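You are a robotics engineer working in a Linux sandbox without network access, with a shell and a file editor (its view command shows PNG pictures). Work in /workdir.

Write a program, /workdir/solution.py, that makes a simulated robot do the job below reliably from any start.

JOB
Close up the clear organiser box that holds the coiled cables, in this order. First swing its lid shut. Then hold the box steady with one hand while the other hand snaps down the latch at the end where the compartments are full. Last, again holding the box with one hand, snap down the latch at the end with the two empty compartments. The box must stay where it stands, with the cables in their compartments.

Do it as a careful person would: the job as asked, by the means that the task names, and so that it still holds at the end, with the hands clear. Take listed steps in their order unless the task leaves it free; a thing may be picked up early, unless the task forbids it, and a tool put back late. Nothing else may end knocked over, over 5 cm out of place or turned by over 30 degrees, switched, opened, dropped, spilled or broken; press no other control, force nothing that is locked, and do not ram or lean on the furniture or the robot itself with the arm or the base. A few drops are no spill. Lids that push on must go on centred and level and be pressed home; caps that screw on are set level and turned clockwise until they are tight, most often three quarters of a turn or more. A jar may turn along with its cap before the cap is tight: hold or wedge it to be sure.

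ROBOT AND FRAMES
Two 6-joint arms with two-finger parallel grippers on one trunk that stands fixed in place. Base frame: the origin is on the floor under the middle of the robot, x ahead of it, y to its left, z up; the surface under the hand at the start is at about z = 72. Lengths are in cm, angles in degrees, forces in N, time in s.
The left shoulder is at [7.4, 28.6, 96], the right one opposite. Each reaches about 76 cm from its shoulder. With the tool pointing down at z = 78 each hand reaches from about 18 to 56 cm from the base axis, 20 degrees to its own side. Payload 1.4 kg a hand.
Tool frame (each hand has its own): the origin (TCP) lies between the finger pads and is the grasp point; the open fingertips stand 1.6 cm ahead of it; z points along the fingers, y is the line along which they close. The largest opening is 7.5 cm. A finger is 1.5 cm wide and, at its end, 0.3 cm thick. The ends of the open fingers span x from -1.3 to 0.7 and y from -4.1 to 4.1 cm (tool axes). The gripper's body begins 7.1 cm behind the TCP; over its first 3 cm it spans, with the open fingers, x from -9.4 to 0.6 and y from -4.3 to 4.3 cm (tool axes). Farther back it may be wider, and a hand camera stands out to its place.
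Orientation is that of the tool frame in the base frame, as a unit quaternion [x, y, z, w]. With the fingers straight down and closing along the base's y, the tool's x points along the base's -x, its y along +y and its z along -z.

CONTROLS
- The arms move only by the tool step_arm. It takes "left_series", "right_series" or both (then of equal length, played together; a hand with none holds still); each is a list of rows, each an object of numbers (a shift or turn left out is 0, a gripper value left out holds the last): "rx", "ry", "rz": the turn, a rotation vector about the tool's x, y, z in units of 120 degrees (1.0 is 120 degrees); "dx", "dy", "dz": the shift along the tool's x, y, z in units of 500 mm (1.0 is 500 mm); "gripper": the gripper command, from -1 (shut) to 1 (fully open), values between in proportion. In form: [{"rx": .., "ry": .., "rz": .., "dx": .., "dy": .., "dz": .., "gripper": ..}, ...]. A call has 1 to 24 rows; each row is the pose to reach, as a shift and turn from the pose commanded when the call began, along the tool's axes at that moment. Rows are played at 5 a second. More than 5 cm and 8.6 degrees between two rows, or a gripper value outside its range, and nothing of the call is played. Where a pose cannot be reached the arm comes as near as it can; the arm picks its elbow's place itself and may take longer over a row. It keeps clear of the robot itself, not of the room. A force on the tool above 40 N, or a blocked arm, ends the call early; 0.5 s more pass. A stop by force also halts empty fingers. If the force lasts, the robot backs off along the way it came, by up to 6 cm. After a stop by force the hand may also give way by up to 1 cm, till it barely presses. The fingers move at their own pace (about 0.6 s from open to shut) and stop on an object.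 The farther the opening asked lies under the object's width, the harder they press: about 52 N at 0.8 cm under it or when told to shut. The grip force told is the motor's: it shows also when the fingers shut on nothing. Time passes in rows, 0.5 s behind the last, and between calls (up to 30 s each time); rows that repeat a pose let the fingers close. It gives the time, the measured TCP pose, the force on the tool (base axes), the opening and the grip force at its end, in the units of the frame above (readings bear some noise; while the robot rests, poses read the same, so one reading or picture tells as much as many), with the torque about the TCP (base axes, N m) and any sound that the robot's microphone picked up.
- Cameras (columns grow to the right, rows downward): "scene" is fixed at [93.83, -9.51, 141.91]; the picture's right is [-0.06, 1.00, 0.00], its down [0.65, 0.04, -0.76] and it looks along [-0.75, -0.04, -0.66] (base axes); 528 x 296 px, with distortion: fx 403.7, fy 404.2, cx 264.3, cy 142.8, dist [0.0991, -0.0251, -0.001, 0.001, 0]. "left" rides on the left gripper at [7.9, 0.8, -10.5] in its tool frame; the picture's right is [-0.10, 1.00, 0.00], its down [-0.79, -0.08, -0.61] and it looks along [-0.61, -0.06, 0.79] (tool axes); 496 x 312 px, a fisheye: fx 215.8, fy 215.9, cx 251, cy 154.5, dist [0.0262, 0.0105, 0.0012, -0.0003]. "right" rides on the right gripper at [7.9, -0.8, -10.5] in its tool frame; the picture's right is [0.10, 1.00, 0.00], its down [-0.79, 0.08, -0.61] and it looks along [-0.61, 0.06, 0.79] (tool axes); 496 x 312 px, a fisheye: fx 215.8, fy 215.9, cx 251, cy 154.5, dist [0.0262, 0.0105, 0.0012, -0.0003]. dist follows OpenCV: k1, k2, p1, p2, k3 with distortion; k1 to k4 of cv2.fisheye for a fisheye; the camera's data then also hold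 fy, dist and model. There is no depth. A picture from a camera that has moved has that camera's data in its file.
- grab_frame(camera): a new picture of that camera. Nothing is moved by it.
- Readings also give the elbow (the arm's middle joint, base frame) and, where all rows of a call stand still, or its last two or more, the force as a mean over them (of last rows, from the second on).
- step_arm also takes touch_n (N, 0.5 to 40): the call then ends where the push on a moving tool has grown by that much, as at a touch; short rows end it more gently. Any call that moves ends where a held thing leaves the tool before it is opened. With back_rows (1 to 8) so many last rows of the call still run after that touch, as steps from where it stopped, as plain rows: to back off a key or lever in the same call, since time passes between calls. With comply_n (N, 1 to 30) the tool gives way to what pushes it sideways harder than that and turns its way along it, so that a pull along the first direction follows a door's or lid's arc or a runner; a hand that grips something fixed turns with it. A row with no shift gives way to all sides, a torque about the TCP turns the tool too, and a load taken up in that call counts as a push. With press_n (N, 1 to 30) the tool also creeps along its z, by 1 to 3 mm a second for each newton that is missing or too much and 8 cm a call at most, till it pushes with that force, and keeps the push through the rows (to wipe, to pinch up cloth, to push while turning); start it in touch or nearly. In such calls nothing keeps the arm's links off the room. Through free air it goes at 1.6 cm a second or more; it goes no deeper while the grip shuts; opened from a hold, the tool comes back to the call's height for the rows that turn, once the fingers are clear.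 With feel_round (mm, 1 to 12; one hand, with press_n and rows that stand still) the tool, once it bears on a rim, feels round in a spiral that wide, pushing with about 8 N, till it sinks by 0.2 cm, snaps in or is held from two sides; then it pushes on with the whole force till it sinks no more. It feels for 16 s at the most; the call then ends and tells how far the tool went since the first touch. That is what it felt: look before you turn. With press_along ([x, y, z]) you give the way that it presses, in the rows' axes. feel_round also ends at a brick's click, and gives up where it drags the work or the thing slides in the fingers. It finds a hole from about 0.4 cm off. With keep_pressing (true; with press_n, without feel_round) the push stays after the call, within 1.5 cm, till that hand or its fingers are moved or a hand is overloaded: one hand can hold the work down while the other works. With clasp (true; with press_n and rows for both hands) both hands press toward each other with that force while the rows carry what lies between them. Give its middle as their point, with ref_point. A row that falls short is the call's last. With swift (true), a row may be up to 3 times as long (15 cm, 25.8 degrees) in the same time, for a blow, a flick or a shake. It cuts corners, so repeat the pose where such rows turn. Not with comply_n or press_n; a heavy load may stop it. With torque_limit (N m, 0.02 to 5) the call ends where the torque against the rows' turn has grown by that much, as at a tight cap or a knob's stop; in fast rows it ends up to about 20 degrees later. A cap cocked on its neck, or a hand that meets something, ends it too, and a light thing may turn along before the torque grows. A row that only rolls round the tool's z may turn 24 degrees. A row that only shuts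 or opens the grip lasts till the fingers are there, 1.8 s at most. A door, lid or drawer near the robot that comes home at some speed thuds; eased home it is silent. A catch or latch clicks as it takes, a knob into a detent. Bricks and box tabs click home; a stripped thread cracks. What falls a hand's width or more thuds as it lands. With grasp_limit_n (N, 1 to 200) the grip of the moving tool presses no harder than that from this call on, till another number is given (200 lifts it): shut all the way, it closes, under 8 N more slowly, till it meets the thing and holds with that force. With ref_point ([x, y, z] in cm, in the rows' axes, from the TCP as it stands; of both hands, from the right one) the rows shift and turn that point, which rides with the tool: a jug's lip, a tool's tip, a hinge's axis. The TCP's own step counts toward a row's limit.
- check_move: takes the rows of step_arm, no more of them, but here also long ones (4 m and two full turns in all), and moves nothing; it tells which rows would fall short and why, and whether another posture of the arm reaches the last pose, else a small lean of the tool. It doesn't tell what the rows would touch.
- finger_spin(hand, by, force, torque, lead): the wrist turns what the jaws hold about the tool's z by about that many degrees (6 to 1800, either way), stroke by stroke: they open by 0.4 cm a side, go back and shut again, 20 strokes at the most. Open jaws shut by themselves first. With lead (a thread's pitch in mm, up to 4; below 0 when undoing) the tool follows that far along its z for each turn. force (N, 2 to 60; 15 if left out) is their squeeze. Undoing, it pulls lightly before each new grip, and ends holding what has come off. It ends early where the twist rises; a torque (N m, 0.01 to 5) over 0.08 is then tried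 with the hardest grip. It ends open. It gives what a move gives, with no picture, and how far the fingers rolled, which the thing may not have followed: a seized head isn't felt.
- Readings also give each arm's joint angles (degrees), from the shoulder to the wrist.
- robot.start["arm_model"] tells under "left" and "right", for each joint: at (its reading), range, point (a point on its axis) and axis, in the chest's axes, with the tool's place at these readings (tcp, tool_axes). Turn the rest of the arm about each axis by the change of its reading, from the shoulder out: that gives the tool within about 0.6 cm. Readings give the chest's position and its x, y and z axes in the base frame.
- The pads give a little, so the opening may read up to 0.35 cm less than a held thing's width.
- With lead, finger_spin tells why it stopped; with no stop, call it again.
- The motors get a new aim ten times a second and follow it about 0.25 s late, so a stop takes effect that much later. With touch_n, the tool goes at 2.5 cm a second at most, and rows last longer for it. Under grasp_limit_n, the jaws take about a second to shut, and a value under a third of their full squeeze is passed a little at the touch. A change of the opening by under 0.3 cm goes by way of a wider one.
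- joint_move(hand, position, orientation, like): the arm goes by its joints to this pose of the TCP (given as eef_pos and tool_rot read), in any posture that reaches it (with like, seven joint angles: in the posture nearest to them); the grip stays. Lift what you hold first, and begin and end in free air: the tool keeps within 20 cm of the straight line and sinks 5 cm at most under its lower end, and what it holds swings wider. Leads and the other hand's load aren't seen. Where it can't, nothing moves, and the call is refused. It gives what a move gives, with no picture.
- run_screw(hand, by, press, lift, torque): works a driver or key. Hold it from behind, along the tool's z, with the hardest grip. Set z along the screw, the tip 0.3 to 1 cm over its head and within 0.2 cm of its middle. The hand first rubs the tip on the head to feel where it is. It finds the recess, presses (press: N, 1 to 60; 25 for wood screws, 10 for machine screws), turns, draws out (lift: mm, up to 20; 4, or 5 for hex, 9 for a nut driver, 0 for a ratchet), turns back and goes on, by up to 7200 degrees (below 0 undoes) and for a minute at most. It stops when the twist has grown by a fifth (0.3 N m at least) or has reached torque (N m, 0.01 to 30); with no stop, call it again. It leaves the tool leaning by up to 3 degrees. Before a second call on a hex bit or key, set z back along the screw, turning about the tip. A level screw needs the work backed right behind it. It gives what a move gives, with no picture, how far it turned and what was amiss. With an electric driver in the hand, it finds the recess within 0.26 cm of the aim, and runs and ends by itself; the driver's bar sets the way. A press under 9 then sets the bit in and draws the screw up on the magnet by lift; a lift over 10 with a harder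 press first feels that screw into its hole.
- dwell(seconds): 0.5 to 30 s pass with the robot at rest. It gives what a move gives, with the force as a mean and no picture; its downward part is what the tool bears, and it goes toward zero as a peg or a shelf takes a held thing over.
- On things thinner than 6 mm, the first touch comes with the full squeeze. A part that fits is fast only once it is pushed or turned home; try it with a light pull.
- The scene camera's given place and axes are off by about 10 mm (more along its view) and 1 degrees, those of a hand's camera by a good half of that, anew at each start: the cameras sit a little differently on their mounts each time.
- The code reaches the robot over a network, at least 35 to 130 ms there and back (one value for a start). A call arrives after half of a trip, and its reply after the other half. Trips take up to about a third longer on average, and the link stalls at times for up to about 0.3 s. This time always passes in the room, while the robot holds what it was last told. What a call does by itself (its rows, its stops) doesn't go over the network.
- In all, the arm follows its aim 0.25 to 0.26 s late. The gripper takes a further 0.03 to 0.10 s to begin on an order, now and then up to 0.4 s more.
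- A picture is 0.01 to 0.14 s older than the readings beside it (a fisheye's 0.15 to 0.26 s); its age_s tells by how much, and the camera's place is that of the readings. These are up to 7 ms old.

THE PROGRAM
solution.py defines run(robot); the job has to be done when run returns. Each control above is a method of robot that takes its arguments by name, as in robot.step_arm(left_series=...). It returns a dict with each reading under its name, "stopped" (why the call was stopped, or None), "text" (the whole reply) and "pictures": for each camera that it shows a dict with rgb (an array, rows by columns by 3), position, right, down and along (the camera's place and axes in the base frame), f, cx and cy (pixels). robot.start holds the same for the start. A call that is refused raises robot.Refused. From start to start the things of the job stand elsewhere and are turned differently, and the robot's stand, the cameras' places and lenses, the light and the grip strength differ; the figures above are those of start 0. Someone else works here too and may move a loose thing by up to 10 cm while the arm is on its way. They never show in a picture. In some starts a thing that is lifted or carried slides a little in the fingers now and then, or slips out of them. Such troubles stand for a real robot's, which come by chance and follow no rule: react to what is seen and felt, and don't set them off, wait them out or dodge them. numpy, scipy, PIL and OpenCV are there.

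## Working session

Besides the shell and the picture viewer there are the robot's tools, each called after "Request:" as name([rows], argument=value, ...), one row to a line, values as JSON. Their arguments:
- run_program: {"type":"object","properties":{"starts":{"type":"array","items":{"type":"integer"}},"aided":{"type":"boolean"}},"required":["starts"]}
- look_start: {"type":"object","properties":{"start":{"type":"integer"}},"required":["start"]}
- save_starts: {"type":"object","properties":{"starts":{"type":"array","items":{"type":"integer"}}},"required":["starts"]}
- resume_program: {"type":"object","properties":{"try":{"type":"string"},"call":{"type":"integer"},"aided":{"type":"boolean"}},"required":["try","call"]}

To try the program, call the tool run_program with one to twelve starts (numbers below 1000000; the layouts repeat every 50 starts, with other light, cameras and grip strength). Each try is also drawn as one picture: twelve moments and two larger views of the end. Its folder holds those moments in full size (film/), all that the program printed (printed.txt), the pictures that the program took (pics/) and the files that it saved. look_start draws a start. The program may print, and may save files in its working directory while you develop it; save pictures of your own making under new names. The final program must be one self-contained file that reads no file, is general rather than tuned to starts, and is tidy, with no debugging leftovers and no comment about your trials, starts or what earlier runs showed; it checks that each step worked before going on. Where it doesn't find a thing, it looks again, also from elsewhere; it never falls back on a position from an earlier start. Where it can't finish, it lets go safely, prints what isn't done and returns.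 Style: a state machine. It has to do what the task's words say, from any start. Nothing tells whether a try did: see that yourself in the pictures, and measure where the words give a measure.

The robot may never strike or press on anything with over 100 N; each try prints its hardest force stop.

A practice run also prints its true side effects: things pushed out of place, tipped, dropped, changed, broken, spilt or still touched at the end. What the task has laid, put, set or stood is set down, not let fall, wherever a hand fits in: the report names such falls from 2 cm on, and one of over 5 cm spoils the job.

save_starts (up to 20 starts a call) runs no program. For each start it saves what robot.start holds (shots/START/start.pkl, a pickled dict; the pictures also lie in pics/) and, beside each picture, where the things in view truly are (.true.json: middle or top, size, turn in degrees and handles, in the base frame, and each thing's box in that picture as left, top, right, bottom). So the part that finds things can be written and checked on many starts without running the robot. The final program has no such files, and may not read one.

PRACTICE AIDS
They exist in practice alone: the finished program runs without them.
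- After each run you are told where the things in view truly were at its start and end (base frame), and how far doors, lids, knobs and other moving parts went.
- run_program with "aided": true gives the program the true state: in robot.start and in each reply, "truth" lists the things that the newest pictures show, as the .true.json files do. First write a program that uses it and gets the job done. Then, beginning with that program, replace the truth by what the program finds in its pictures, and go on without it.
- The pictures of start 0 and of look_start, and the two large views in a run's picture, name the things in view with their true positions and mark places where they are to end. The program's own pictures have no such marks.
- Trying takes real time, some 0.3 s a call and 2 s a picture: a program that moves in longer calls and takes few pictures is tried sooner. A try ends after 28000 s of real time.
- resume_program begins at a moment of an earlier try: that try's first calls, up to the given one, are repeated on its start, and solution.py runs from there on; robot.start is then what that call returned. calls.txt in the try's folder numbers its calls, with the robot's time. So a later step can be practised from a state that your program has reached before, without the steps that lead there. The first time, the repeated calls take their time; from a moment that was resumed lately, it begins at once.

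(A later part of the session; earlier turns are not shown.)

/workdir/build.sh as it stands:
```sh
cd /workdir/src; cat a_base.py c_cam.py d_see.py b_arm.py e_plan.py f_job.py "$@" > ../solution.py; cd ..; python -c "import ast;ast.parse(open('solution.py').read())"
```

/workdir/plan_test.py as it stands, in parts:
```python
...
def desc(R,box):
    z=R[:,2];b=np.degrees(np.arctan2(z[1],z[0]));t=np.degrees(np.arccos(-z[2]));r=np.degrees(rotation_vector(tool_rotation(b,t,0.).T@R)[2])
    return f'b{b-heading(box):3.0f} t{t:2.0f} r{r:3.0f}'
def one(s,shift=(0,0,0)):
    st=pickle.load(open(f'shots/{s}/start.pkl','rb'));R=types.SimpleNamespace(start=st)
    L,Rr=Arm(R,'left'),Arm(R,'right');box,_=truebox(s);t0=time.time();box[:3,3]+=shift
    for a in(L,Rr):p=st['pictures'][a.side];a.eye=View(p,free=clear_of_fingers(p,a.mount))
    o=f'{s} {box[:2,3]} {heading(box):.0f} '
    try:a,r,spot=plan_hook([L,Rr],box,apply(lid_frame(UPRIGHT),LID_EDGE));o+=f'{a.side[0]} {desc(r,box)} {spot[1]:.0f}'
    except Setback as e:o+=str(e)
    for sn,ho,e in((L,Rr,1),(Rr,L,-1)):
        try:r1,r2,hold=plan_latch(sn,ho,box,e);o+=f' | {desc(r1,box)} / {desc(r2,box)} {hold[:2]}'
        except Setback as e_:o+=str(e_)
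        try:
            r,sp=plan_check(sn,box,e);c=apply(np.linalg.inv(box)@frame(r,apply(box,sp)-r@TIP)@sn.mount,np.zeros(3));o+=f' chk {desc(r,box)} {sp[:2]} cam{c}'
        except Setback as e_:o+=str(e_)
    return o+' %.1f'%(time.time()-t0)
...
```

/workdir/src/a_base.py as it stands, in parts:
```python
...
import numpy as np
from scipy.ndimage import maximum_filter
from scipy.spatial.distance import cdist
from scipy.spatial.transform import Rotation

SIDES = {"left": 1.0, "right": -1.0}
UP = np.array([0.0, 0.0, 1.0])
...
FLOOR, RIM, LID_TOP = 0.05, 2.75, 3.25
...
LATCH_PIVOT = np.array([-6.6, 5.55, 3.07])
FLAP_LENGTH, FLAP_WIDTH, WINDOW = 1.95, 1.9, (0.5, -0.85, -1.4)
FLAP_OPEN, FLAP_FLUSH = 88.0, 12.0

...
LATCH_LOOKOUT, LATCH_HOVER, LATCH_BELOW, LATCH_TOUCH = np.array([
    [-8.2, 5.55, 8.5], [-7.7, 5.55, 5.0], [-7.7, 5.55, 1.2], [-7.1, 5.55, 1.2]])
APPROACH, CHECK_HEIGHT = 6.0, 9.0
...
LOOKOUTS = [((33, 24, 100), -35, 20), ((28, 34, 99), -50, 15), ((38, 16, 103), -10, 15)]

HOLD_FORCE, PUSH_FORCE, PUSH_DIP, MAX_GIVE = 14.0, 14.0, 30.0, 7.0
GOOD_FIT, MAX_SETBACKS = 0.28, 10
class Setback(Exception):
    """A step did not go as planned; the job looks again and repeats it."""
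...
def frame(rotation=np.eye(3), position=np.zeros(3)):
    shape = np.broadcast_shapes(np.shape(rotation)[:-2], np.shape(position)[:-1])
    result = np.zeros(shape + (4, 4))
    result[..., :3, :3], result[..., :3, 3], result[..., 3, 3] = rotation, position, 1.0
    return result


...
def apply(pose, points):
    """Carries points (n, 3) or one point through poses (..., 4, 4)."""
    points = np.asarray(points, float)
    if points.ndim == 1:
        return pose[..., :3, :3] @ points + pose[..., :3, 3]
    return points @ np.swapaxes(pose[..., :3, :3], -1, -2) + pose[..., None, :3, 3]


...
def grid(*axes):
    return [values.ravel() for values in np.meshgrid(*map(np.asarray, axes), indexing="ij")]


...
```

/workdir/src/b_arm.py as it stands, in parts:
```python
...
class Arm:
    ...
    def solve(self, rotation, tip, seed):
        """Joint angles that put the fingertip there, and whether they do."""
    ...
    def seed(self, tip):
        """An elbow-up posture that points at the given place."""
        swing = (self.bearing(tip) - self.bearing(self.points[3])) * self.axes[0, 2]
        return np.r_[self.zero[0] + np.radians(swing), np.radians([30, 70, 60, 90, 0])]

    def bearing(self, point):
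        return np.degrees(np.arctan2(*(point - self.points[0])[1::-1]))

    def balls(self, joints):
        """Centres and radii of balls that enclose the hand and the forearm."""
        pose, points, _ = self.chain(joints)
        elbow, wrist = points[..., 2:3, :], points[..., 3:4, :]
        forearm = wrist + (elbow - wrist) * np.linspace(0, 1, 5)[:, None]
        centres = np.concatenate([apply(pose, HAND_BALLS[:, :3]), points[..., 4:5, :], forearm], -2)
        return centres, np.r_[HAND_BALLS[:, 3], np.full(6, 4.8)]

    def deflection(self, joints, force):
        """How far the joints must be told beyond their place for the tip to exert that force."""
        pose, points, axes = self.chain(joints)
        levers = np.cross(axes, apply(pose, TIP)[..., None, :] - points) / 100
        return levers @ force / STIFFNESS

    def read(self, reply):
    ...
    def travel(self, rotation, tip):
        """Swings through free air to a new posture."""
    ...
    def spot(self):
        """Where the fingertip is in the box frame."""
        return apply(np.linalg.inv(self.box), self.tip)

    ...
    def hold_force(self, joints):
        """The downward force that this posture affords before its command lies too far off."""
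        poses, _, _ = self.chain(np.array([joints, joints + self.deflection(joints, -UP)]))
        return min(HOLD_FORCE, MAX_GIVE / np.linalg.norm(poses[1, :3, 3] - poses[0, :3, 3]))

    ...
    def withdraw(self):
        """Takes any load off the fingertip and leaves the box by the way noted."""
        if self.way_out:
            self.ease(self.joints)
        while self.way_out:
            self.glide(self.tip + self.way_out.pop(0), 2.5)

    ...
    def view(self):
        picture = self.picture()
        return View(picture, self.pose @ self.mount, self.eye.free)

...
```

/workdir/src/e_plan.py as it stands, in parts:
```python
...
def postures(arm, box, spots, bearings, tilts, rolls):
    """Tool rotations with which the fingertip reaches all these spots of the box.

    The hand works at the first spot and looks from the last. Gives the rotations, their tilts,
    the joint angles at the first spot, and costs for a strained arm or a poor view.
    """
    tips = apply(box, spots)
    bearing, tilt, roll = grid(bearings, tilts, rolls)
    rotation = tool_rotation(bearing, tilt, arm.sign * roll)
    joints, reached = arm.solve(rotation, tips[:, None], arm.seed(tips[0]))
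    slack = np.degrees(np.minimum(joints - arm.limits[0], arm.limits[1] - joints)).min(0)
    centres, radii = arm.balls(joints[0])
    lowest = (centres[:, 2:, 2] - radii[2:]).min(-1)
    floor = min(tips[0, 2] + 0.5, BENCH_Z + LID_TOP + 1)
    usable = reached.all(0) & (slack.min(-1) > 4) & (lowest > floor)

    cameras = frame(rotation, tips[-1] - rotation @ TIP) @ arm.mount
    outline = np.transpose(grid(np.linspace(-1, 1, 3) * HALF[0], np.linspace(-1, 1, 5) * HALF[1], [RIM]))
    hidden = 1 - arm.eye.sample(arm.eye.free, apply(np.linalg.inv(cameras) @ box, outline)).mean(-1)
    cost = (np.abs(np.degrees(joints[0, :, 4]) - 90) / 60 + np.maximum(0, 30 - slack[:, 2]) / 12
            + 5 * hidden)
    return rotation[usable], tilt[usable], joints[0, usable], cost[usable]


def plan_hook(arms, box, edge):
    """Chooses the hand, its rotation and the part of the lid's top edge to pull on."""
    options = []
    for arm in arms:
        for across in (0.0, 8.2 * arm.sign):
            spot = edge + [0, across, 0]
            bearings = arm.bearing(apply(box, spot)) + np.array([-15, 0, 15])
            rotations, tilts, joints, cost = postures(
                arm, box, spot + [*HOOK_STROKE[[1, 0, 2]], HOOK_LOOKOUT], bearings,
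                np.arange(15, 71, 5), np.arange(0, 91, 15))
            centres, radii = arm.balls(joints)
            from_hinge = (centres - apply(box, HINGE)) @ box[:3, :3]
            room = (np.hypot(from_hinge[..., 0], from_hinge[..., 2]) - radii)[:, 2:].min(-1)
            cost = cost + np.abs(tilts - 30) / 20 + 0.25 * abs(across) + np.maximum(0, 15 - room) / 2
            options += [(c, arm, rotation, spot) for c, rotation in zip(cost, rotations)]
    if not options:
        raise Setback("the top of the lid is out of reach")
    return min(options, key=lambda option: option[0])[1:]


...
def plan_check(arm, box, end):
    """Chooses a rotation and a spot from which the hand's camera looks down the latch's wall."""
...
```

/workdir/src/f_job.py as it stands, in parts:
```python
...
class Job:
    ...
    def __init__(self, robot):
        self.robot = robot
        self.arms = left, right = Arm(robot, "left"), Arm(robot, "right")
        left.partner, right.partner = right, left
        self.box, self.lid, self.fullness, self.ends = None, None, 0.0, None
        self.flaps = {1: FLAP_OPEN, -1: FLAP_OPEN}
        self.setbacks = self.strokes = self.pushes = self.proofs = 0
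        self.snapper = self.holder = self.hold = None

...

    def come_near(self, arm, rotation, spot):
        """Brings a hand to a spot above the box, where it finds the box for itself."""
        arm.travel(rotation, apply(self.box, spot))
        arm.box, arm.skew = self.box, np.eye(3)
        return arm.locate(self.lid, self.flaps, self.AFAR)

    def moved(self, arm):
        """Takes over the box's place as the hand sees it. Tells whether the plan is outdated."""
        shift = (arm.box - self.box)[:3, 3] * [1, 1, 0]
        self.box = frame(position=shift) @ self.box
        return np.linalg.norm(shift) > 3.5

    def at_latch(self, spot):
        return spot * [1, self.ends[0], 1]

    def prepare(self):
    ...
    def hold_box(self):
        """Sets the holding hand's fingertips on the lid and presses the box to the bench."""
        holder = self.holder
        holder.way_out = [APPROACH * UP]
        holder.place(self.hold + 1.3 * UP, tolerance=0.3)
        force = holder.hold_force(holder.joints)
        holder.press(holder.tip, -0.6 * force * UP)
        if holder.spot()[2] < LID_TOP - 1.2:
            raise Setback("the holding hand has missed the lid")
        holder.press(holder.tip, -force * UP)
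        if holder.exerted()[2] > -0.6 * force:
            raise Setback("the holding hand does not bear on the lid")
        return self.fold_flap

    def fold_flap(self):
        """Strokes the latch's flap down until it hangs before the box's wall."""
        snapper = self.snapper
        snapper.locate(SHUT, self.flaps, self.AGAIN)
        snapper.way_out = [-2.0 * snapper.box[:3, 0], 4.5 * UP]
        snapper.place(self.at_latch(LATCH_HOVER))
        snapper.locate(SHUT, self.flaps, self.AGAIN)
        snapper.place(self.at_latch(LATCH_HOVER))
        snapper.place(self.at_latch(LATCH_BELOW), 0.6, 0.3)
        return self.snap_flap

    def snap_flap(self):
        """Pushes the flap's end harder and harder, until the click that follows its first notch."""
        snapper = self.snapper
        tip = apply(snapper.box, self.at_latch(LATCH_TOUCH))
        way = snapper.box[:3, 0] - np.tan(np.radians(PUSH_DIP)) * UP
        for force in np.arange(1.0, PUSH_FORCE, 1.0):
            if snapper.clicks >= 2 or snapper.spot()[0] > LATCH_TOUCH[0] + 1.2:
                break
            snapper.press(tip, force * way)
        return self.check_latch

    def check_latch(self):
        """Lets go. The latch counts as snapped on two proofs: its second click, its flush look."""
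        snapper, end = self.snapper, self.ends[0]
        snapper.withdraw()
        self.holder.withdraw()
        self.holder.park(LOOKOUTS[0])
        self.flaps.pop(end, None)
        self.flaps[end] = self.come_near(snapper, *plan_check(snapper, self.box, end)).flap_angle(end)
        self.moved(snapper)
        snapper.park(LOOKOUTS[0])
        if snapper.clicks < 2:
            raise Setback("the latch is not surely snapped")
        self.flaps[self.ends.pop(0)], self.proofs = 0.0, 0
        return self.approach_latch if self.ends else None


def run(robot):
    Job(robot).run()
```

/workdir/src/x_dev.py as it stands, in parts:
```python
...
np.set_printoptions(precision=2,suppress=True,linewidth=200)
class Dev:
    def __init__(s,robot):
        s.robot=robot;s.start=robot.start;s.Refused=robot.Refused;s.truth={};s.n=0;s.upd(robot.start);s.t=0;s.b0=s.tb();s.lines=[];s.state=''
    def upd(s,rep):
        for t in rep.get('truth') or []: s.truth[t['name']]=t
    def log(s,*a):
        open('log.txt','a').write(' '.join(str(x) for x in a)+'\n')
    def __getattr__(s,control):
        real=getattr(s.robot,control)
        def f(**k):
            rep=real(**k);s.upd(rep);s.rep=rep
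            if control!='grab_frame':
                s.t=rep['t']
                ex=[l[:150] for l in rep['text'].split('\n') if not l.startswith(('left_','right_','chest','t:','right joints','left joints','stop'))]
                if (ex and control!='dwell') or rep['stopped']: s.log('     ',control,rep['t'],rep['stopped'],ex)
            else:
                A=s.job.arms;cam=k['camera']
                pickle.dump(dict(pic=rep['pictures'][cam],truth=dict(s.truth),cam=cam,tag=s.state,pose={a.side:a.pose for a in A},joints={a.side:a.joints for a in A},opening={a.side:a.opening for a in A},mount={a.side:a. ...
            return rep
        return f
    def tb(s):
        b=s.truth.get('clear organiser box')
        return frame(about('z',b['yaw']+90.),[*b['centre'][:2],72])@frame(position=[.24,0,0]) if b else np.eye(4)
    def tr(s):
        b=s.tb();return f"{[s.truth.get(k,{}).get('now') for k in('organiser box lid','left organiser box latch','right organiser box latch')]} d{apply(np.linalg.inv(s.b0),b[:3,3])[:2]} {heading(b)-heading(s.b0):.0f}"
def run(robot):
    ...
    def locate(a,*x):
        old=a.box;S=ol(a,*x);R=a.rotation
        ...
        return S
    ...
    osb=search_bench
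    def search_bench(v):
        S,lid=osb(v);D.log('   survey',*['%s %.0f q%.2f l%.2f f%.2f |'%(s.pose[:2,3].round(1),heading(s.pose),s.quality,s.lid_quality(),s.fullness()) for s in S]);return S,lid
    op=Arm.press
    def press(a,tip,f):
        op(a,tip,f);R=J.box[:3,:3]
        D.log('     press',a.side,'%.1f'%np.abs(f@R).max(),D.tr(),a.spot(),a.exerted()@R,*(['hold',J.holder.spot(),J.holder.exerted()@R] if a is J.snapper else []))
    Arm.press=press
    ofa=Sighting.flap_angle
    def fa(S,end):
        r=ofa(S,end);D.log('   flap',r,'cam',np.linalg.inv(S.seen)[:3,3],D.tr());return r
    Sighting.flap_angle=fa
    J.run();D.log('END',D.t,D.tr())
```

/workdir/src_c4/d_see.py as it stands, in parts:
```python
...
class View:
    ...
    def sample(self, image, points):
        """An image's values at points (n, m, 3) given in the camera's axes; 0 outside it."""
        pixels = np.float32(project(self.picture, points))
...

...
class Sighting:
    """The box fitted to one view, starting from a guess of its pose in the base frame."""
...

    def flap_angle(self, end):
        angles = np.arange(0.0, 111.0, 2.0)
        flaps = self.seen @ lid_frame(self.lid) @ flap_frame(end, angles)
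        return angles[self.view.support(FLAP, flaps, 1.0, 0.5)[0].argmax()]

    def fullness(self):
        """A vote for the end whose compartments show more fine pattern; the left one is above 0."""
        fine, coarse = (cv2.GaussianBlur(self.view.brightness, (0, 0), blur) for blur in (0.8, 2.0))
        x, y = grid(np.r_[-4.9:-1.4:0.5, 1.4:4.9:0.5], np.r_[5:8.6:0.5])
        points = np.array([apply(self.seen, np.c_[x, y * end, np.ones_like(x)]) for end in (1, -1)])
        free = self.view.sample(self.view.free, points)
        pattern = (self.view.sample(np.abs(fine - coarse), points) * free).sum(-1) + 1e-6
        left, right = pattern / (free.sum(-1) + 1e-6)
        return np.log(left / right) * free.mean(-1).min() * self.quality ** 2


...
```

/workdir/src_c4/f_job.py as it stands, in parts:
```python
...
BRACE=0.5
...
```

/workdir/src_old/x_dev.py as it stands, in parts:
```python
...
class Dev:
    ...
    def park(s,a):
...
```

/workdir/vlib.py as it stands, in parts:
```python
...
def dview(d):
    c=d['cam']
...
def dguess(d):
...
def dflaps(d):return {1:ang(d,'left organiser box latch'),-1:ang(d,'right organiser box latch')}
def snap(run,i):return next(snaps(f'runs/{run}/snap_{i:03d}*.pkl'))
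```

View /workdir/v/a.png

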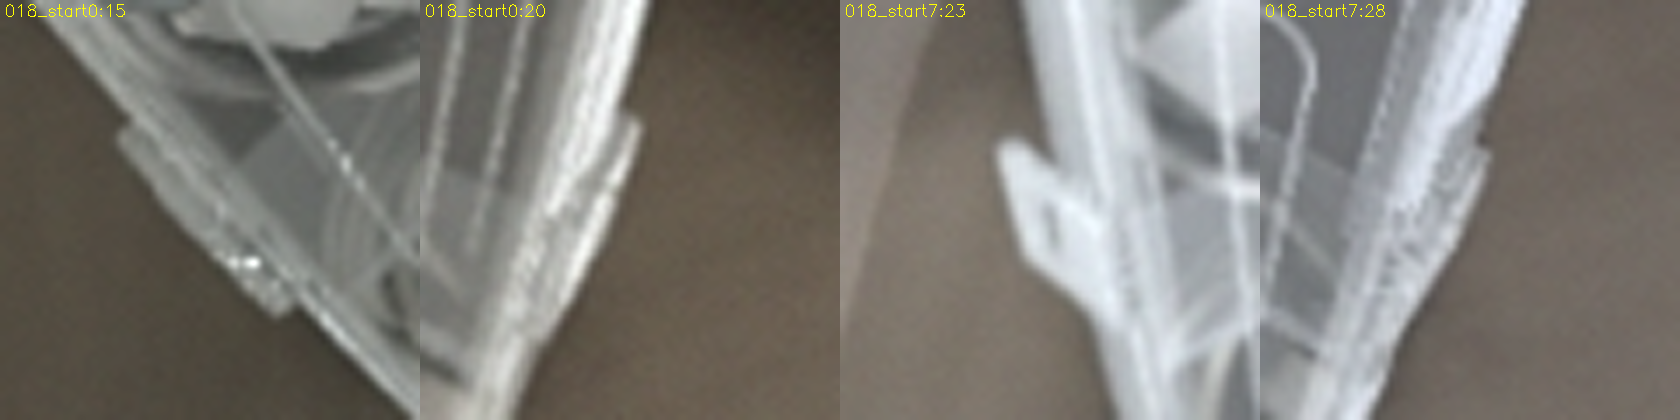

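```bash
cd /workdir; python - <<'E'
import re
def sub(f,a,b):
    s=open(f).read();assert a in s,(f,a);open(f,'w').write(s.replace(a,b))
def between(f,a,b,new):
    s=open(f).read();i=s.index(a);j=s.index(b,i) if b else len(s);open(f,'w').write(s[:i]+new+s[j:])
between('src/d_see.py','    def flap_angle(self, end)','    def fullness','''    def bulge(self, end):
        """How far a latch stands out from the outline of its wall (cm), seen along that wall."""
        x, y = np.arange(-9.0, -5.2, 0.05), np.arange(-2.0, 9.0, 0.1)
        points = np.transpose(grid(x, y * end, [LATCH_PIVOT[2] - FLAP_LENGTH]))
        strip = self.view.sample(self.view.greyness, apply(self.seen, points).reshape(len(x), len(y), 3))
        outline = x[np.diff(cv2.GaussianBlur(strip, (0, 0), 2.5), axis=0).argmax(0)]
        beside = (y < 1.5) | (y > 7.5)
        wall = np.polyval(theilslopes(outline[beside], y[beside])[:2], y)
        return median_filter(wall - outline, 9)[~beside].max()

''')
sub('src/a_base.py','from scipy.ndimage import maximum_filter','from scipy.ndimage import maximum_filter, median_filter')
sub('src/a_base.py','from scipy.spatial.transform import Rotation','from scipy.spatial.transform import Rotation\nfrom scipy.stats import theilslopes')
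sub('src/a_base.py','FLAP_OPEN, FLAP_FLUSH = 88.0, 12.0','FLAP_OPEN, FLUSH_BULGE = 88.0, 0.58')
sub('src/a_base.py','[-7.7, 5.55, 1.2], [-7.1, 5.55, 1.2]]','[-7.7, 5.55, 1.4], [-7.3, 5.55, 1.4]]')
sub('src/a_base.py','HOLD_FORCE, PUSH_FORCE, PUSH_DIP, MAX_GIVE = 14.0, 14.0, 30.0, 7.0','HOLD_FORCE, MAX_GIVE, BRACE = 14.0, 7.0, 0.2\nPUSH_FORCE, PUSH_DIP = 12.0, 35.0')
sub('src/e_plan.py','(slack.min(-1) > 4)','(slack.min(-1) > 7)')
between('src/e_plan.py','    options = []\n    for x, y, penalty','    if not options:\n        raise Setback("the two','''    options = []
    for x, y in ((1.0, 3.0), (3.2, 1.5), (0.0, 0.0), (3.2, -1.5), (1.0, -3.0)):
        hold = np.array([x, y * end, LID_TOP])
        bearings = holder.bearing(apply(box, hold)) - holder.sign * np.array([0, 15, 30, 45])
        for rotation, _, posture, strain in zip(*postures(
                holder, box, [hold, hold + APPROACH * UP], bearings, np.arange(5, 61, 5), [0, 35, 70])):
            force = holder.hold_force(posture)
            grip = force / HOLD_FORCE / np.hypot(1, (LATCH_PIVOT[1] - y) / 9)
            loaded = posture + holder.deflection(posture, -force * UP)
            others = holder.balls(np.array([posture, loaded]))[0].reshape(-1, 3)
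            apart = cdist(centres.reshape(-1, 3), others).reshape(len(best), len(radii), -1)
            gap = (apart - radii[:, None] - np.tile(radii, 2)).min((1, 2))
            total = cost + strain - 5 * np.log(grip) + np.maximum(0, 6 - gap) / 1.5
            options += [(total[i], rotations[i], rotation, hold) for i in np.flatnonzero(gap > 1.5)]
''')
between('src/f_job.py','    def come_near(','    def at_latch','''    def come_near(self, arm, rotation, spot):
        """Brings a hand to a spot above the box, where it finds the box for itself."""
        arm.travel(rotation, apply(self.box, spot))
        arm.box = self.box
        return arm.locate(self.lid, self.flaps, self.AFAR)

    def moved(self, arm):
        """Tells whether the hand finds the box well away from its place, and notes the new one."""
        shift = (arm.box - self.box)[:3, 3] * [1, 1, 0]
        if np.linalg.norm(shift) < 3.5:
            return False
        self.box = frame(position=shift) @ self.box
        return True

''')
sub('src/f_job.py','''        holder.press(holder.tip, -force * UP)
''','''        holder.press(holder.tip, -force * (UP + BRACE * holder.box[:3, 0]))
''')
sub('src/f_job.py','4.5 * UP]','7.0 * UP]')
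between('src/f_job.py','    def snap_flap(','\n\ndef run','''    def snap_flap(self):
        """Pushes the flap's end harder and harder, until the click that follows its first notch."""
        snapper = self.snapper
        tip = apply(snapper.box, self.at_latch(LATCH_TOUCH))
        way = snapper.box[:3, 0] - np.tan(np.radians(PUSH_DIP)) * UP
        for force in np.arange(1.0, PUSH_FORCE):
            before = snapper.clicks
            snapper.press(tip, force * way)
            if force > 1 and 0 < before < snapper.clicks:
                self.snaps += 1
                break
            if snapper.spot()[0] > LATCH_TOUCH[0] + 1.4:
                break
        self.pushes += 1
        return self.check_latch

    def check_latch(self):
        """Lets go and looks along the wall. Sound and sight must agree, or one hold up to repeats."""
        snapper, end = self.snapper, self.ends[0]
        snapper.withdraw()
        self.holder.withdraw()
        self.holder.park(LOOKOUTS[0])
        self.flaps.pop(end, None)
        bulge = self.come_near(snapper, *plan_check(snapper, self.box, end)).bulge(end)
        snapper.park(LOOKOUTS[0])
        flush = bulge < FLUSH_BULGE
        self.flush_looks += flush
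        if not (flush and snapper.clicks > 1 or self.flush_looks > 1 or self.snaps and self.pushes > 2):
            raise Setback(f"the latch is not surely snapped; it stands out {bulge:.1f} cm")
        self.flaps[self.ends.pop(0)] = 0.0
        self.pushes = self.snaps = self.flush_looks = 0
        return self.approach_latch if self.ends else None
''')
sub('src/f_job.py','self.pushes = self.proofs = 0','self.pushes = self.snaps = self.flush_looks = 0')
sub('src/x_dev.py','ofa=Sighting.flap_angle','ofa=Sighting.bulge')
sub('src/x_dev.py','Sighting.flap_angle=fa','''Sighting.bulge=fa
    if DRY:
        osn=J.snap_flap;done=set()
        def sn():
            if J.ends[0] in done:return osn()
            done.add(J.ends[0]);return J.check_latch
        J.snap_flap=sn''')
sub('src/x_dev.py',"D.log('   flap',r,","D.log('   BULGE %.2f'%r,")
sub('src/x_dev.py','class Dev:','DRY=True\nclass Dev:')
s=open('plan_test.py').read()
s=s.replace("{hold[:2]}'","{hold[:2]} F{ho.hold_force(ho.solve(r2,apply(box,hold),ho.seed(apply(box,hold)))[0]):.0f}'").replace("o+=f' chk {desc(r,box)} {sp[:2]} cam{c}'","o+=f' chk {c[0]:.1f}'")
open('plan_test.py','w').write(s)
E
export OMP_NUM_THREADS=1 OPENBLAS_NUM_THREADS=1; python plan_test.py $(seq 0 39)
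cat > t18.py <<'E'
from vlib import *
for a in sys.argv[1:]:
    run,i=a.split(':');d=snap(run,int(i));g,tip=dguess(d);v=dview(d)
    S=Sighting(v,g,tip,3.,2.,d['lid'],d['flaps']);e=1 if d['cam']=='left' else -1
    print(a,dflaps(d)[e],S.quality,S.bulge(e))
E
python t18.py 018_start0:15 018_start0:20 018_start7:23 018_start7:28
```

```text
0 [ 47.1 -15.2] -15 r b 31 t30 r-90 0 | b-40 t40 r 45 / b 31 t 5 r -0 [ 3.2 -1.5] F14 chk -6.9 | b 40 t30 r-75 / b-45 t30 r  0 [1. 3.] F9 chk -7.8 3.9
1 [47.6 16.1] -15 l b -3 t30 r 90 0 | b-50 t35 r 30 / b105 t35 r-35 [ 3.2 -1.5] F8 chk -7.1 | b 50 t45 r-30 / b-31 t 5 r  0 [3.2 1.5] F14 chk -7.6 3.1
2 [58.6  3.3] -15 l b-26 t45 r 90 0 | b-40 t30 r 75 / b 90 t40 r  0 [ 1. -3.] F9 chk -6.9 | b 50 t45 r-30 / b-39 t30 r  0 [1. 3.] F10 chk -7.5 3.1
3 [54.3  2.3] -15 l b-28 t35 r 90 0 | b-30 t30 r 90 / b 46 t20 r -0 [ 1. -3.] F12 chk -6.9 | b 50 t45 r-30 / b-42 t20 r -0 [1. 3.] F12 chk -7.5 3.0
4 [51.   5.5] -15 l b-12 t30 r 90 0 | b-30 t30 r 90 / b 51 t20 r  0 [ 1. -3.] F12 chk -6.9 | b 50 t45 r-30 / b-10 t10 r -0 [1. 3.] F14 chk -7.5 3.3
5 [45.7 10.8] -15 l b -9 t30 r 90 0 | b-40 t35 r 75 / b103 t25 r  0 [ 1. -3.] F12 chk -7.1 | b 50 t40 r-30 / b-23 t 5 r -0 [3.2 1.5] F14 chk -6.9 3.1
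6 [49.2  7.3] -15 l b-11 t30 r 90 0 | b-30 t30 r 90 / b 53 t20 r  0 [ 1. -3.] F12 chk -6.9 | b 50 t45 r-30 / b -9 t 5 r  0 [1. 3.] F14 chk -7.4 4.7
7 [40.9  8.5] -15 r b 57 t30 r-75 0 | b-40 t25 r 75 / b 59 t15 r  0 [ 3.2 -1.5] F14 chk -7.1 | b 50 t40 r-30 / b-28 t 5 r  0 [3.2 1.5] F14 chk -7.6 4.0
8 [45.6 10.9] -15 l b -9 t30 r 90 0 | b-40 t35 r 75 / b103 t25 r  0 [ 1. -3.] F12 chk -7.1 | b 50 t40 r-30 / b-23 t 5 r  0 [3.2 1.5] F14 chk -6.9 4.6
9 [45.6 -9.6] -15 r b 38 t30 r-75 0 | b-40 t30 r 75 / b 38 t 5 r  0 [ 3.2 -1.5] F14 chk -7.0 | b 40 t30 r-75 / b-42 t20 r  0 [1. 3.] F12 chk -7.8 3.2
10 [53.2 -3.7] -15 r b 40 t30 r-90 0 | b-40 t35 r 75 / b 41 t15 r -0 [ 1. -3.] F14 chk -6.9 | b 50 t45 r-30 / b-47 t30 r  0 [1. 3.] F10 chk -6.9 2.9
11 [49.7  6.9] -15 l b-11 t30 r 90 0 | b-30 t30 r 90 / b 53 t20 r -0 [ 1. -3.] F12 chk -7.1 | b 50 t45 r-30 / b -9 t 5 r  0 [1. 3.] F14 chk -6.9 4.0
12 [44.5 12. ] -15 l b -9 t30 r 90 0 | b-50 t30 r 60 / b 89 t25 r -0 [ 3.2 -1.5] F11 chk -7.1 | b 50 t40 r-30 / b-22 t 5 r  0 [3.2 1.5] F14 chk -6.9 3.0
13 [48.2 -7. ] -15 r b 39 t30 r-75 0 | b-30 t30 r 90 / b 42 t10 r -0 [3.2 1.5] F14 chk -6.9 | b 50 t45 r-30 / b-38 t20 r  0 [1. 3.] F12 chk -7.5 3.0
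14 [54.1 -3.6] 30 l b-60 t35 r 90 0 | b-50 t45 r 30 / b 41 t25 r  0 [ 1. -3.] F12 chk -7.5 | b 40 t40 r-45 / b-61 t25 r  0 [3.2 1.5] F10 chk -7.0 3.1
15 [55.  0.] 30 l b-56 t35 r 75 0 | b-50 t45 r 30 / b 44 t30 r  0 [ 1. -3.] F10 chk -7.4 | b 40 t40 r-45 / b-88 t25 r  0 [3.2 1.5] F11 chk -7.4 3.0
16 [62.4  1.2] -15 r b 56 t50 r-90 0 | b-50 t35 r 30 / b 86 t40 r-35 [ 1. -3.] F8 chk -6.9 | b 50 t45 r-30 / b-39 t40 r  0 [1. 3.] F8 chk -7.6 2.8
17 [60.9 -4.4] -15 r b 37 t45 r-90 0 | b-40 t35 r 75 / b 52 t30 r  0 [ 1. -3.] F9 chk -6.8 | b 50 t45 r-30 / b-60 t60 r 70 [3.2 1.5] F6 chk -6.8 3.2
18 [53.7 -8.6] -15 r b 35 t30 r-75 0 | b-40 t35 r 75 / b 36 t10 r  0 [ 1. -3.] F14 chk -6.8 | b 40 t45 r-45 / b-66 t40 r  0 [1. 3.] F9 chk -6.9 3.2
19 [67.5 -3.9] -15 r b 50 t60 r-90 0 | b-50 t35 r 30 / b 80 t50 r-35 [ 1. -3.] F7 chk -6.9 | b 50 t45 r-30 / b-56 t60 r 70 [1. 3.] F6 chk -6.9 2.8
20 [61.9 -0.4] -15 r b 39 t50 r-90 0 | b-50 t35 r 30 / b 85 t45 r  0 [ 1. -3.] F8 chk -6.9 | b 50 t45 r-30 / b-56 t60 r 70 [1. 3.] F6 chk -6.9 2.9
21 [55.5  1. ] -15 r b 43 t40 r-75 0 | b-40 t45 r 45 / b 44 t25 r  0 [ 1. -3.] F10 chk -6.8 | b 50 t45 r-30 / b-42 t25 r -0 [1. 3.] F11 chk -7.4 3.1
22 [48.9  7.6] -15 l b-11 t30 r 90 0 | b-30 t30 r 90 / b 54 t20 r -0 [ 1. -3.] F12 chk -7.1 | b 40 t45 r-45 / b-25 t10 r -0 [3.2 1.5] F14 chk -6.9 4.2
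23 [53.8 -1.4] -15 r b 57 t30 r-90 0 | b-40 t30 r 75 / b 43 t15 r  0 [ 1. -3.] F14 chk -6.8 | b 50 t45 r-30 / b-45 t25 r -0 [1. 3.] F11 chk -7.4 2.9
24 [59.7 -2.6] -15 r b 38 t45 r-90 0 | b-40 t35 r 75 / b 54 t30 r -0 [ 1. -3.] F9 chk -6.8 | b 50 t45 r-30 / b-58 t45 r  0 [1. 3.] F8 chk -7.4 2.9
25 [57.4 -5. ] -15 r b 52 t35 r-90 0 | b-40 t30 r 75 / b 38 t20 r -0 [ 1. -3.] F12 chk -6.9 | b 50 t40 r-30 / b-61 t45 r  0 [1. 3.] F8 chk -7.0 3.0
26 [55.8  0.5] -15 r b 43 t40 r-75 0 | b-40 t45 r 45 / b 44 t25 r -0 [ 1. -3.] F10 chk -6.9 | b 50 t45 r-30 / b-42 t25 r -0 [1. 3.] F11 chk -7.5 3.2
27 [48.5 -6.8] -15 r b 39 t30 r-75 0 | b-30 t30 r 90 / b 42 t10 r -0 [3.2 1.5] F14 chk -6.9 | b 50 t45 r-30 / b-38 t20 r -0 [1. 3.] F12 chk -6.9 2.9
28 [50.3  6.2] -15 l b-12 t30 r 90 0 | b-30 t30 r 90 / b 52 t20 r -0 [ 1. -3.] F12 chk -6.8 | b 40 t45 r-45 / b-26 t15 r  0 [3.2 1.5] F14 chk -7.4 4.1
29 [59.  -2.5] -15 r b 54 t40 r-90 0 | b-40 t35 r 75 / b 40 t25 r  0 [ 1. -3.] F10 chk -6.9 | b 50 t45 r-30 / b-59 t45 r  0 [1. 3.] F8 chk -6.9 2.8
30 [58.9  3.6] -15 l b-25 t45 r 90 0 | b-40 t30 r 75 / b 90 t40 r  0 [ 1. -3.] F9 chk -7.0 | b 50 t45 r-30 / b-38 t30 r  0 [1. 3.] F10 chk -7.4 2.8
31 [43.5  6. ] -15 r b 54 t30 r-75 0 | b-40 t30 r 75 / b 55 t15 r  0 [ 3.2 -1.5] F14 chk -6.1 | b 50 t40 r-30 / b-30 t 5 r  0 [3.2 1.5] F14 chk -6.9 4.0
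32 [48.6 15. ] -15 l b -4 t30 r 90 0 | b-40 t40 r 45 / b105 t45 r-35 [3.2 1.5] F7 chk -7.1 | b 50 t45 r-30 / b-17 t 5 r  0 [3.2 1.5] F14 chk -7.6 3.2
33 [51.2 -4.1] -15 r b 41 t30 r-75 0 | b-40 t30 r 75 / b 56 t15 r  0 [ 3.2 -1.5] F14 chk -7.0 | b 40 t30 r-75 / b-64 t35 r  0 [3.2 1.5] F10 chk -7.0 3.5
34 [45.6 -9.6] -15 r b 38 t30 r-75 0 | b-40 t40 r 45 / b 38 t 5 r  0 [ 3.2 -1.5] F14 chk -7.0 | b 40 t30 r-75 / b-42 t20 r -0 [1. 3.] F12 chk -7.8 3.8
35 [51.6  4.9] -15 l b-12 t30 r 90 0 | b-30 t30 r 90 / b 50 t20 r -0 [ 1. -3.] F12 chk -6.9 | b 50 t45 r-30 / b-40 t15 r  0 [1. 3.] F14 chk -6.9 3.4
36 [56.   0.8] -15 r b 43 t40 r-90 0 | b-40 t45 r 45 / b 44 t25 r -0 [ 1. -3.] F10 chk -6.8 | b 50 t45 r-30 / b-42 t25 r -0 [1. 3.] F11 chk -7.4 2.8
37 [59.6  4. ] -15 l b-25 t45 r 90 0 | b-50 t35 r 30 / b 90 t40 r-35 [ 1. -3.] F8 chk -6.8 | b 50 t45 r-30 / b-53 t40 r  0 [1. 3.] F9 chk -7.4 2.9
38 [ 49.9 -12.5] -15 r b 33 t30 r-75 0 | b-40 t30 r 75 / b 33 t 5 r -0 [ 3.2 -1.5] F14 chk -7.0 | b 40 t40 r-45 / b-71 t45 r  0 [1. 3.] F9 chk -6.9 3.9
39 [52.2 -3. ] -15 r b 41 t30 r-90 0 | b-40 t30 r 75 / b 42 t15 r  0 [ 1. -3.] F14 chk -6.9 | b 40 t30 r-75 / b-63 t35 r  0 [3.2 1.5] F10 chk -7.6 3.1
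018_start0:15 0.0 0.4130499119789033 0.350000000000005
018_start0:20 0.0 0.39728745174424246 0.30000000000000426
018_start7:23 16.0 0.3003177264359422 0.6281250000000096
018_start7:28 0.0 0.3351734876083513 0.15000000000000213
```

```bash
cd /workdir; sh build.sh x_dev.py
```

```text
(no output)
```

Request:
run_program(starts=[19,14,32,7], aided=true)

```text
start 19: the program ran to its end; ended at 150 s after 98 calls; force stops 0; side effects: none; picture: runs/019_start19/film.png
truly, at the start (base frame, cm): organiser box lid middle [74.0, -5.6, 81.3], turned to 86.2 degrees (shut 0.0, open 200.0); clear organiser box middle [67.3, -3.8, 73.3], turned -105.0 degrees; right bench drawer middle [31.5, -24.2, 59.3], slid to 0.0 (shut 0.0, open 36.0)
truly, at the end (base frame, cm): organiser box lid middle [79.5, -7.2, 73.1], turned to 188.4 degrees (shut 0.0, open 200.0); clear organiser box middle [66.7, -3.6, 73.3], turned -105.0 degrees; right bench drawer middle [31.5, -24.2, 59.3], slid to 0.0 (shut 0.0, open 36.0)
truly, parts that move: organiser box lid turns from 0 (shut) to 200 (open) degrees: 86.2 at the start, 86.2 to 188.4 on the way, 188.4 at the end; right bench drawer slides from 0 (shut) to 360 (open) mm: 0 at the start, 0 to 0 on the way, 0 at the end; left bench drawer slides from 0 (shut) to 360 (open) mm: 0 at the start, 0 to 0 on the way, 0 at the end; left organiser box latch turns from 0 (shut) to 110 (open) degrees: 88 at the start, 88 to 88.1 on the way, 88.1 at the end; right organiser box latch turns from 0 (shut) to 110 (open) degrees: 88 at the start, 88 to 88.1 on the way, 88.1 at the end
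Setback: the right fingertip stays 1.1 cm off its place
Setback: the lid lies flat on the bench, where no finger gets behind it
Setback: the lid lies flat on the bench, where no finger gets behind it
Setback: the lid lies flat on the bench, where no finger gets behind it
Setback: the lid lies flat on the bench, where no finger gets behind it
Setback: the lid lies flat on the bench, where no finger gets behind it
Setback: the lid lies flat on the bench, where no finger gets behind it
Setback: the lid lies flat on the bench, where no finger gets behind it
Setback: the lid lies flat on the bench, where no finger gets behind it
Setback: the lid lies flat on the bench, where no finger gets behind it
Not done: shut the lid, snap the latch at the full end, snap the latch at the empty end

start 14: the program ran to its end; ended at 235 s after 181 calls; force stops 0; side effects: none; picture: runs/019_start14/film.png
truly, at the start (base frame, cm): organiser box lid middle [59.9, -0.2, 81.3], turned to 86.2 degrees (shut 0.0, open 200.0); clear organiser box middle [53.9, -3.7, 73.3], turned -60.0 degrees; front left coiled white cable wide plug middle [46.5, 0.0, 73.4], turned 61.0 degrees; front left coiled white cable small plug middle [48.4, 3.0, 73.3], turned 61.0 degrees; coiled ivory cable small plug middle [49.6, -7.1, 73.5], turned -154.0 degrees; front left coiled white cable middle [48.2, 0.5, 72.7]; back left coiled white cable small plug middle [51.1, 4.3, 73.4], turned 157.0 degrees; coiled ivory cable middle [51.1, -5.1, 72.7]; coiled ivory cable wide plug middle [53.0, -4.7, 73.5], turned -125.0 degrees; back left coiled white cable middle [53.4, 4.1, 72.7]; back left coiled white cable wide plug middle [54.3, 2.5, 73.4], turned 159.0 degrees; back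 middle coiled white cable wide plug middle [55.8, -3.1, 73.4], turned 71.0 degrees; back middle coiled white cable small plug middle [56.6, 0.2, 73.5], turned 74.0 degrees; back middle coiled white cable middle [57.0, -2.1, 72.7]
truly, at the end (base frame, cm): organiser box lid middle [53.8, -3.8, 75.3], turned to -0.0 degrees (shut 0.0, open 200.0); clear organiser box middle [53.7, -3.9, 73.3], turned -61.0 degrees; left organiser box latch middle [45.3, -2.1, 74.4], turned to 0.0 degrees (shut 0.0, open 110.0); coiled ivory cable small plug middle [49.4, -7.3, 73.5], turned -155.0 degrees; front left coiled white cable small plug middle [49.1, 3.1, 73.4], turned 35.0 degrees; back left coiled white cable small plug middle [51.1, 4.3, 73.4], turned 153.0 degrees; front left coiled white cable wide plug middle [46.6, -0.2, 73.3], turned 63.0 degrees; coiled ivory cable middle [50.9, -5.2, 72.7]; coiled ivory cable wide plug middle [52.6, -4.8, 73.4], turned -123.0 degrees; front left coiled white cable middle [48.1, 0.5, 72.7]; back left coiled white cable middle [53.4, 4.0, 72.7]; back left coiled white cable wide plug middle [54.1, 2.3, 73.4], turned 158.0 degrees; back middle coiled white cable wide plug middle [55.6, -3.3, 73.4], turned 70.0 degrees; back middle coiled white cable middle [56.9, -2.3, 72.7]; back middle coiled white cable small plug middle [57.0, 0.1, 73.4], turned 62.0 degrees
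truly, parts that move: organiser box lid turns from 0 (shut) to 200 (open) degrees: 86.2 at the start, -0 to 86.2 on the way, -0 at the end; left organiser box latch turns from 0 (shut) to 110 (open) degrees: 88 at the start, 0 to 88 on the way, 0 at the end; left bench drawer slides from 0 (shut) to 360 (open) mm: 0 at the start, 0 to 0 on the way, 0 at the end; right bench drawer slides from 0 (shut) to 360 (open) mm: 0 at the start, 0 to 0 on the way, 0 at the end; right organiser box latch turns from 0 (shut) to 110 (open) degrees: 88 at the start, -0 to 88 on the way, 0 at the end
Setback: the latch is not surely snapped; it stands out 0.7 cm
Setback: the latch is not surely snapped; it stands out 0.7 cm
The box is closed up.

start 32: the program ran to its end; ended at 242 s after 161 calls; force stops 0; side effects: none; picture: runs/019_start32/film.png
truly, at the start (base frame, cm): organiser box lid middle [55.2, 13.3, 81.3], turned to 86.3 degrees (shut 0.0, open 200.0); clear organiser box middle [48.4, 15.1, 73.3], turned -105.0 degrees; coiled ivory cable small plug middle [43.0, 15.7, 73.6], turned 160.0 degrees; red cable middle [65.5, -41.0, 72.2]; right bench drawer middle [28.0, -20.7, 59.3], slid to 0.0 (shut 0.0, open 36.0); front left coiled white cable wide plug middle [45.9, 22.8, 73.4], turned 18.0 degrees; coiled ivory cable middle [45.4, 16.1, 72.7]; coiled ivory cable wide plug middle [47.0, 15.3, 73.3], turned -166.0 degrees; front left coiled white cable middle [47.4, 22.0, 72.7]; front left coiled white cable small plug middle [49.2, 23.7, 73.4], turned 19.0 degrees; back middle coiled white cable wide plug middle [50.2, 14.3, 73.3], turned 23.0 degrees; back left coiled white cable small plug middle [52.2, 22.7, 73.5], turned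 109.0 degrees; back left coiled white cable wide plug middle [53.0, 19.1, 73.6], turned 113.0 degrees; back middle coiled white cable middle [51.8, 13.9, 72.7]; back middle coiled white cable small plug middle [53.2, 15.8, 73.4], turned 27.0 degrees; back left coiled white cable middle [53.6, 21.0, 72.7]
truly, at the end (base frame, cm): organiser box lid middle [48.6, 15.0, 75.3], turned to -0.0 degrees (shut 0.0, open 200.0); clear organiser box middle [48.4, 15.1, 73.3], turned -105.0 degrees; left organiser box latch middle [42.9, 22.3, 75.0], turned to 88.0 degrees (shut 0.0, open 110.0); front left coiled white cable wide plug middle [45.9, 22.8, 73.4], turned 19.0 degrees; coiled ivory cable small plug middle [43.0, 15.7, 73.6], turned 160.0 degrees; front left coiled white cable small plug middle [49.2, 23.7, 73.4], turned 20.0 degrees; front left coiled white cable middle [47.4, 22.0, 72.7]; coiled ivory cable middle [45.4, 16.1, 72.7]; back left coiled white cable small plug middle [52.2, 22.7, 73.5], turned 110.0 degrees; coiled ivory cable wide plug middle [47.0, 15.3, 73.3], turned -165.0 degrees; back left coiled white cable wide plug middle [53.0, 19.1, 73.6], turned 113.0 degrees; back left coiled white cable middle [53.6, 21.0, 72.7]; back middle coiled white cable wide plug middle [50.2, 14.2, 73.3], turned 24.0 degrees; back middle coiled white cable small plug middle [53.2, 15.8, 73.3], turned 27.0 degrees; back middle coiled white cable middle [51.8, 13.9, 72.7]; right white pillow middle [19.4, -69.7, 79.4]
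truly, parts that move: organiser box lid turns from 0 (shut) to 200 (open) degrees: 86.3 at the start, -0 to 86.3 on the way, -0 at the end; right bench drawer slides from 0 (shut) to 360 (open) mm: 0 at the start, 0 to 0 on the way, 0 at the end; right organiser box latch turns from 0 (shut) to 110 (open) degrees: 88 at the start, 88 to 88 on the way, 88 at the end; left bench drawer slides from 0 (shut) to 360 (open) mm: 0 at the start, 0 to 0 on the way, 0 at the end; left organiser box latch turns from 0 (shut) to 110 (open) degrees: 88 at the start, 88 to 88 on the way, 88 at the end
Setback: the right hand does not see the box where it was
Setback: the right hand does not see the box where it was
Setback: the right hand does not see the box where it was
Setback: the right hand does not see the box where it was
Setback: the right hand does not see the box where it was
Setback: the right hand does not see the box where it was
Setback: the right hand does not see the box where it was
Setback: the right hand does not see the box where it was
Setback: the right hand does not see the box where it was
Setback: the right hand does not see the box where it was
Not done: snap the latch at the full end, snap the latch at the empty end

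start 7: the program ran to its end; ended at 223 s after 179 calls; force stops 0; side effects: none; picture: runs/019_start7/film.png
truly, at the start (base frame, cm): organiser box lid middle [47.4, 6.8, 81.3], turned to 86.1 degrees (shut 0.0, open 200.0); clear organiser box middle [40.7, 8.6, 73.3], turned -105.0 degrees; coiled ivory cable small plug middle [35.3, 9.2, 73.5], turned 160.0 degrees; front left coiled white cable wide plug middle [38.1, 16.4, 73.4], turned 16.0 degrees; coiled ivory cable middle [37.7, 9.6, 72.7]; front left coiled white cable middle [39.7, 15.6, 72.7]; coiled ivory cable wide plug middle [39.3, 8.8, 73.3], turned -166.0 degrees; front left coiled white cable small plug middle [41.6, 17.2, 73.3], turned 16.0 degrees; back left coiled white cable small plug middle [44.4, 16.3, 73.5], turned 111.0 degrees; back middle coiled white cable wide plug middle [42.5, 7.7, 73.3], turned 25.0 degrees; back left coiled white cable wide plug middle [45.3, 12.7, 73.4], turned 114.0 degrees; back middle coiled white cable small plug middle [45.3, 9.5, 73.5], turned 31.0 degrees; back left coiled white cable middle [45.9, 14.5, 72.7]; back middle coiled white cable middle [44.1, 7.5, 72.7]
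truly, at the end (base frame, cm): organiser box lid middle [40.7, 8.6, 75.3], turned to -0.0 degrees (shut 0.0, open 200.0); clear organiser box middle [40.6, 8.6, 73.3], turned -105.0 degrees; left organiser box latch middle [35.8, 15.7, 74.4], turned to 0.0 degrees (shut 0.0, open 110.0); right organiser box latch middle [32.9, 4.9, 74.4], turned to 0.0 degrees (shut 0.0, open 110.0); front left coiled white cable wide plug middle [38.0, 16.2, 73.3], turned 19.0 degrees; front left coiled white cable small plug middle [42.1, 16.9, 73.4], turned -8.0 degrees; coiled ivory cable small plug middle [35.1, 9.2, 73.5], turned 161.0 degrees; coiled ivory cable wide plug middle [39.1, 8.9, 73.4], turned -164.0 degrees; back left coiled white cable small plug middle [44.3, 16.3, 73.4], turned 109.0 degrees; front left coiled white cable middle [39.6, 15.7, 72.7]; back left coiled white cable wide plug middle [45.2, 12.7, 73.4], turned 114.0 degrees; coiled ivory cable middle [37.6, 9.6, 72.7]; back middle coiled white cable wide plug middle [42.4, 7.7, 73.4], turned 26.0 degrees; back middle coiled white cable small plug middle [45.3, 9.4, 73.3], turned 28.0 degrees; back left coiled white cable middle [45.8, 14.5, 72.7]; back middle coiled white cable middle [44.0, 7.5, 72.7]
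truly, parts that move: organiser box lid turns from 0 (shut) to 200 (open) degrees: 86.1 at the start, -0 to 86.1 on the way, -0 at the end; right bench drawer slides from 0 (shut) to 360 (open) mm: 0 at the start, 0 to 0 on the way, 0 at the end; left bench drawer slides from 0 (shut) to 360 (open) mm: 0 at the start, 0 to 0 on the way, 0 at the end; right organiser box latch turns from 0 (shut) to 110 (open) degrees: 88 at the start, -0 to 88 on the way, 0 at the end; left organiser box latch turns from 0 (shut) to 110 (open) degrees: 88 at the start, -0 to 88 on the way, 0 at the end
Setback: the latch is not surely snapped; it stands out 0.6 cm
Setback: the latch is not surely snapped; it stands out 0.8 cm
The box is closed up.
```

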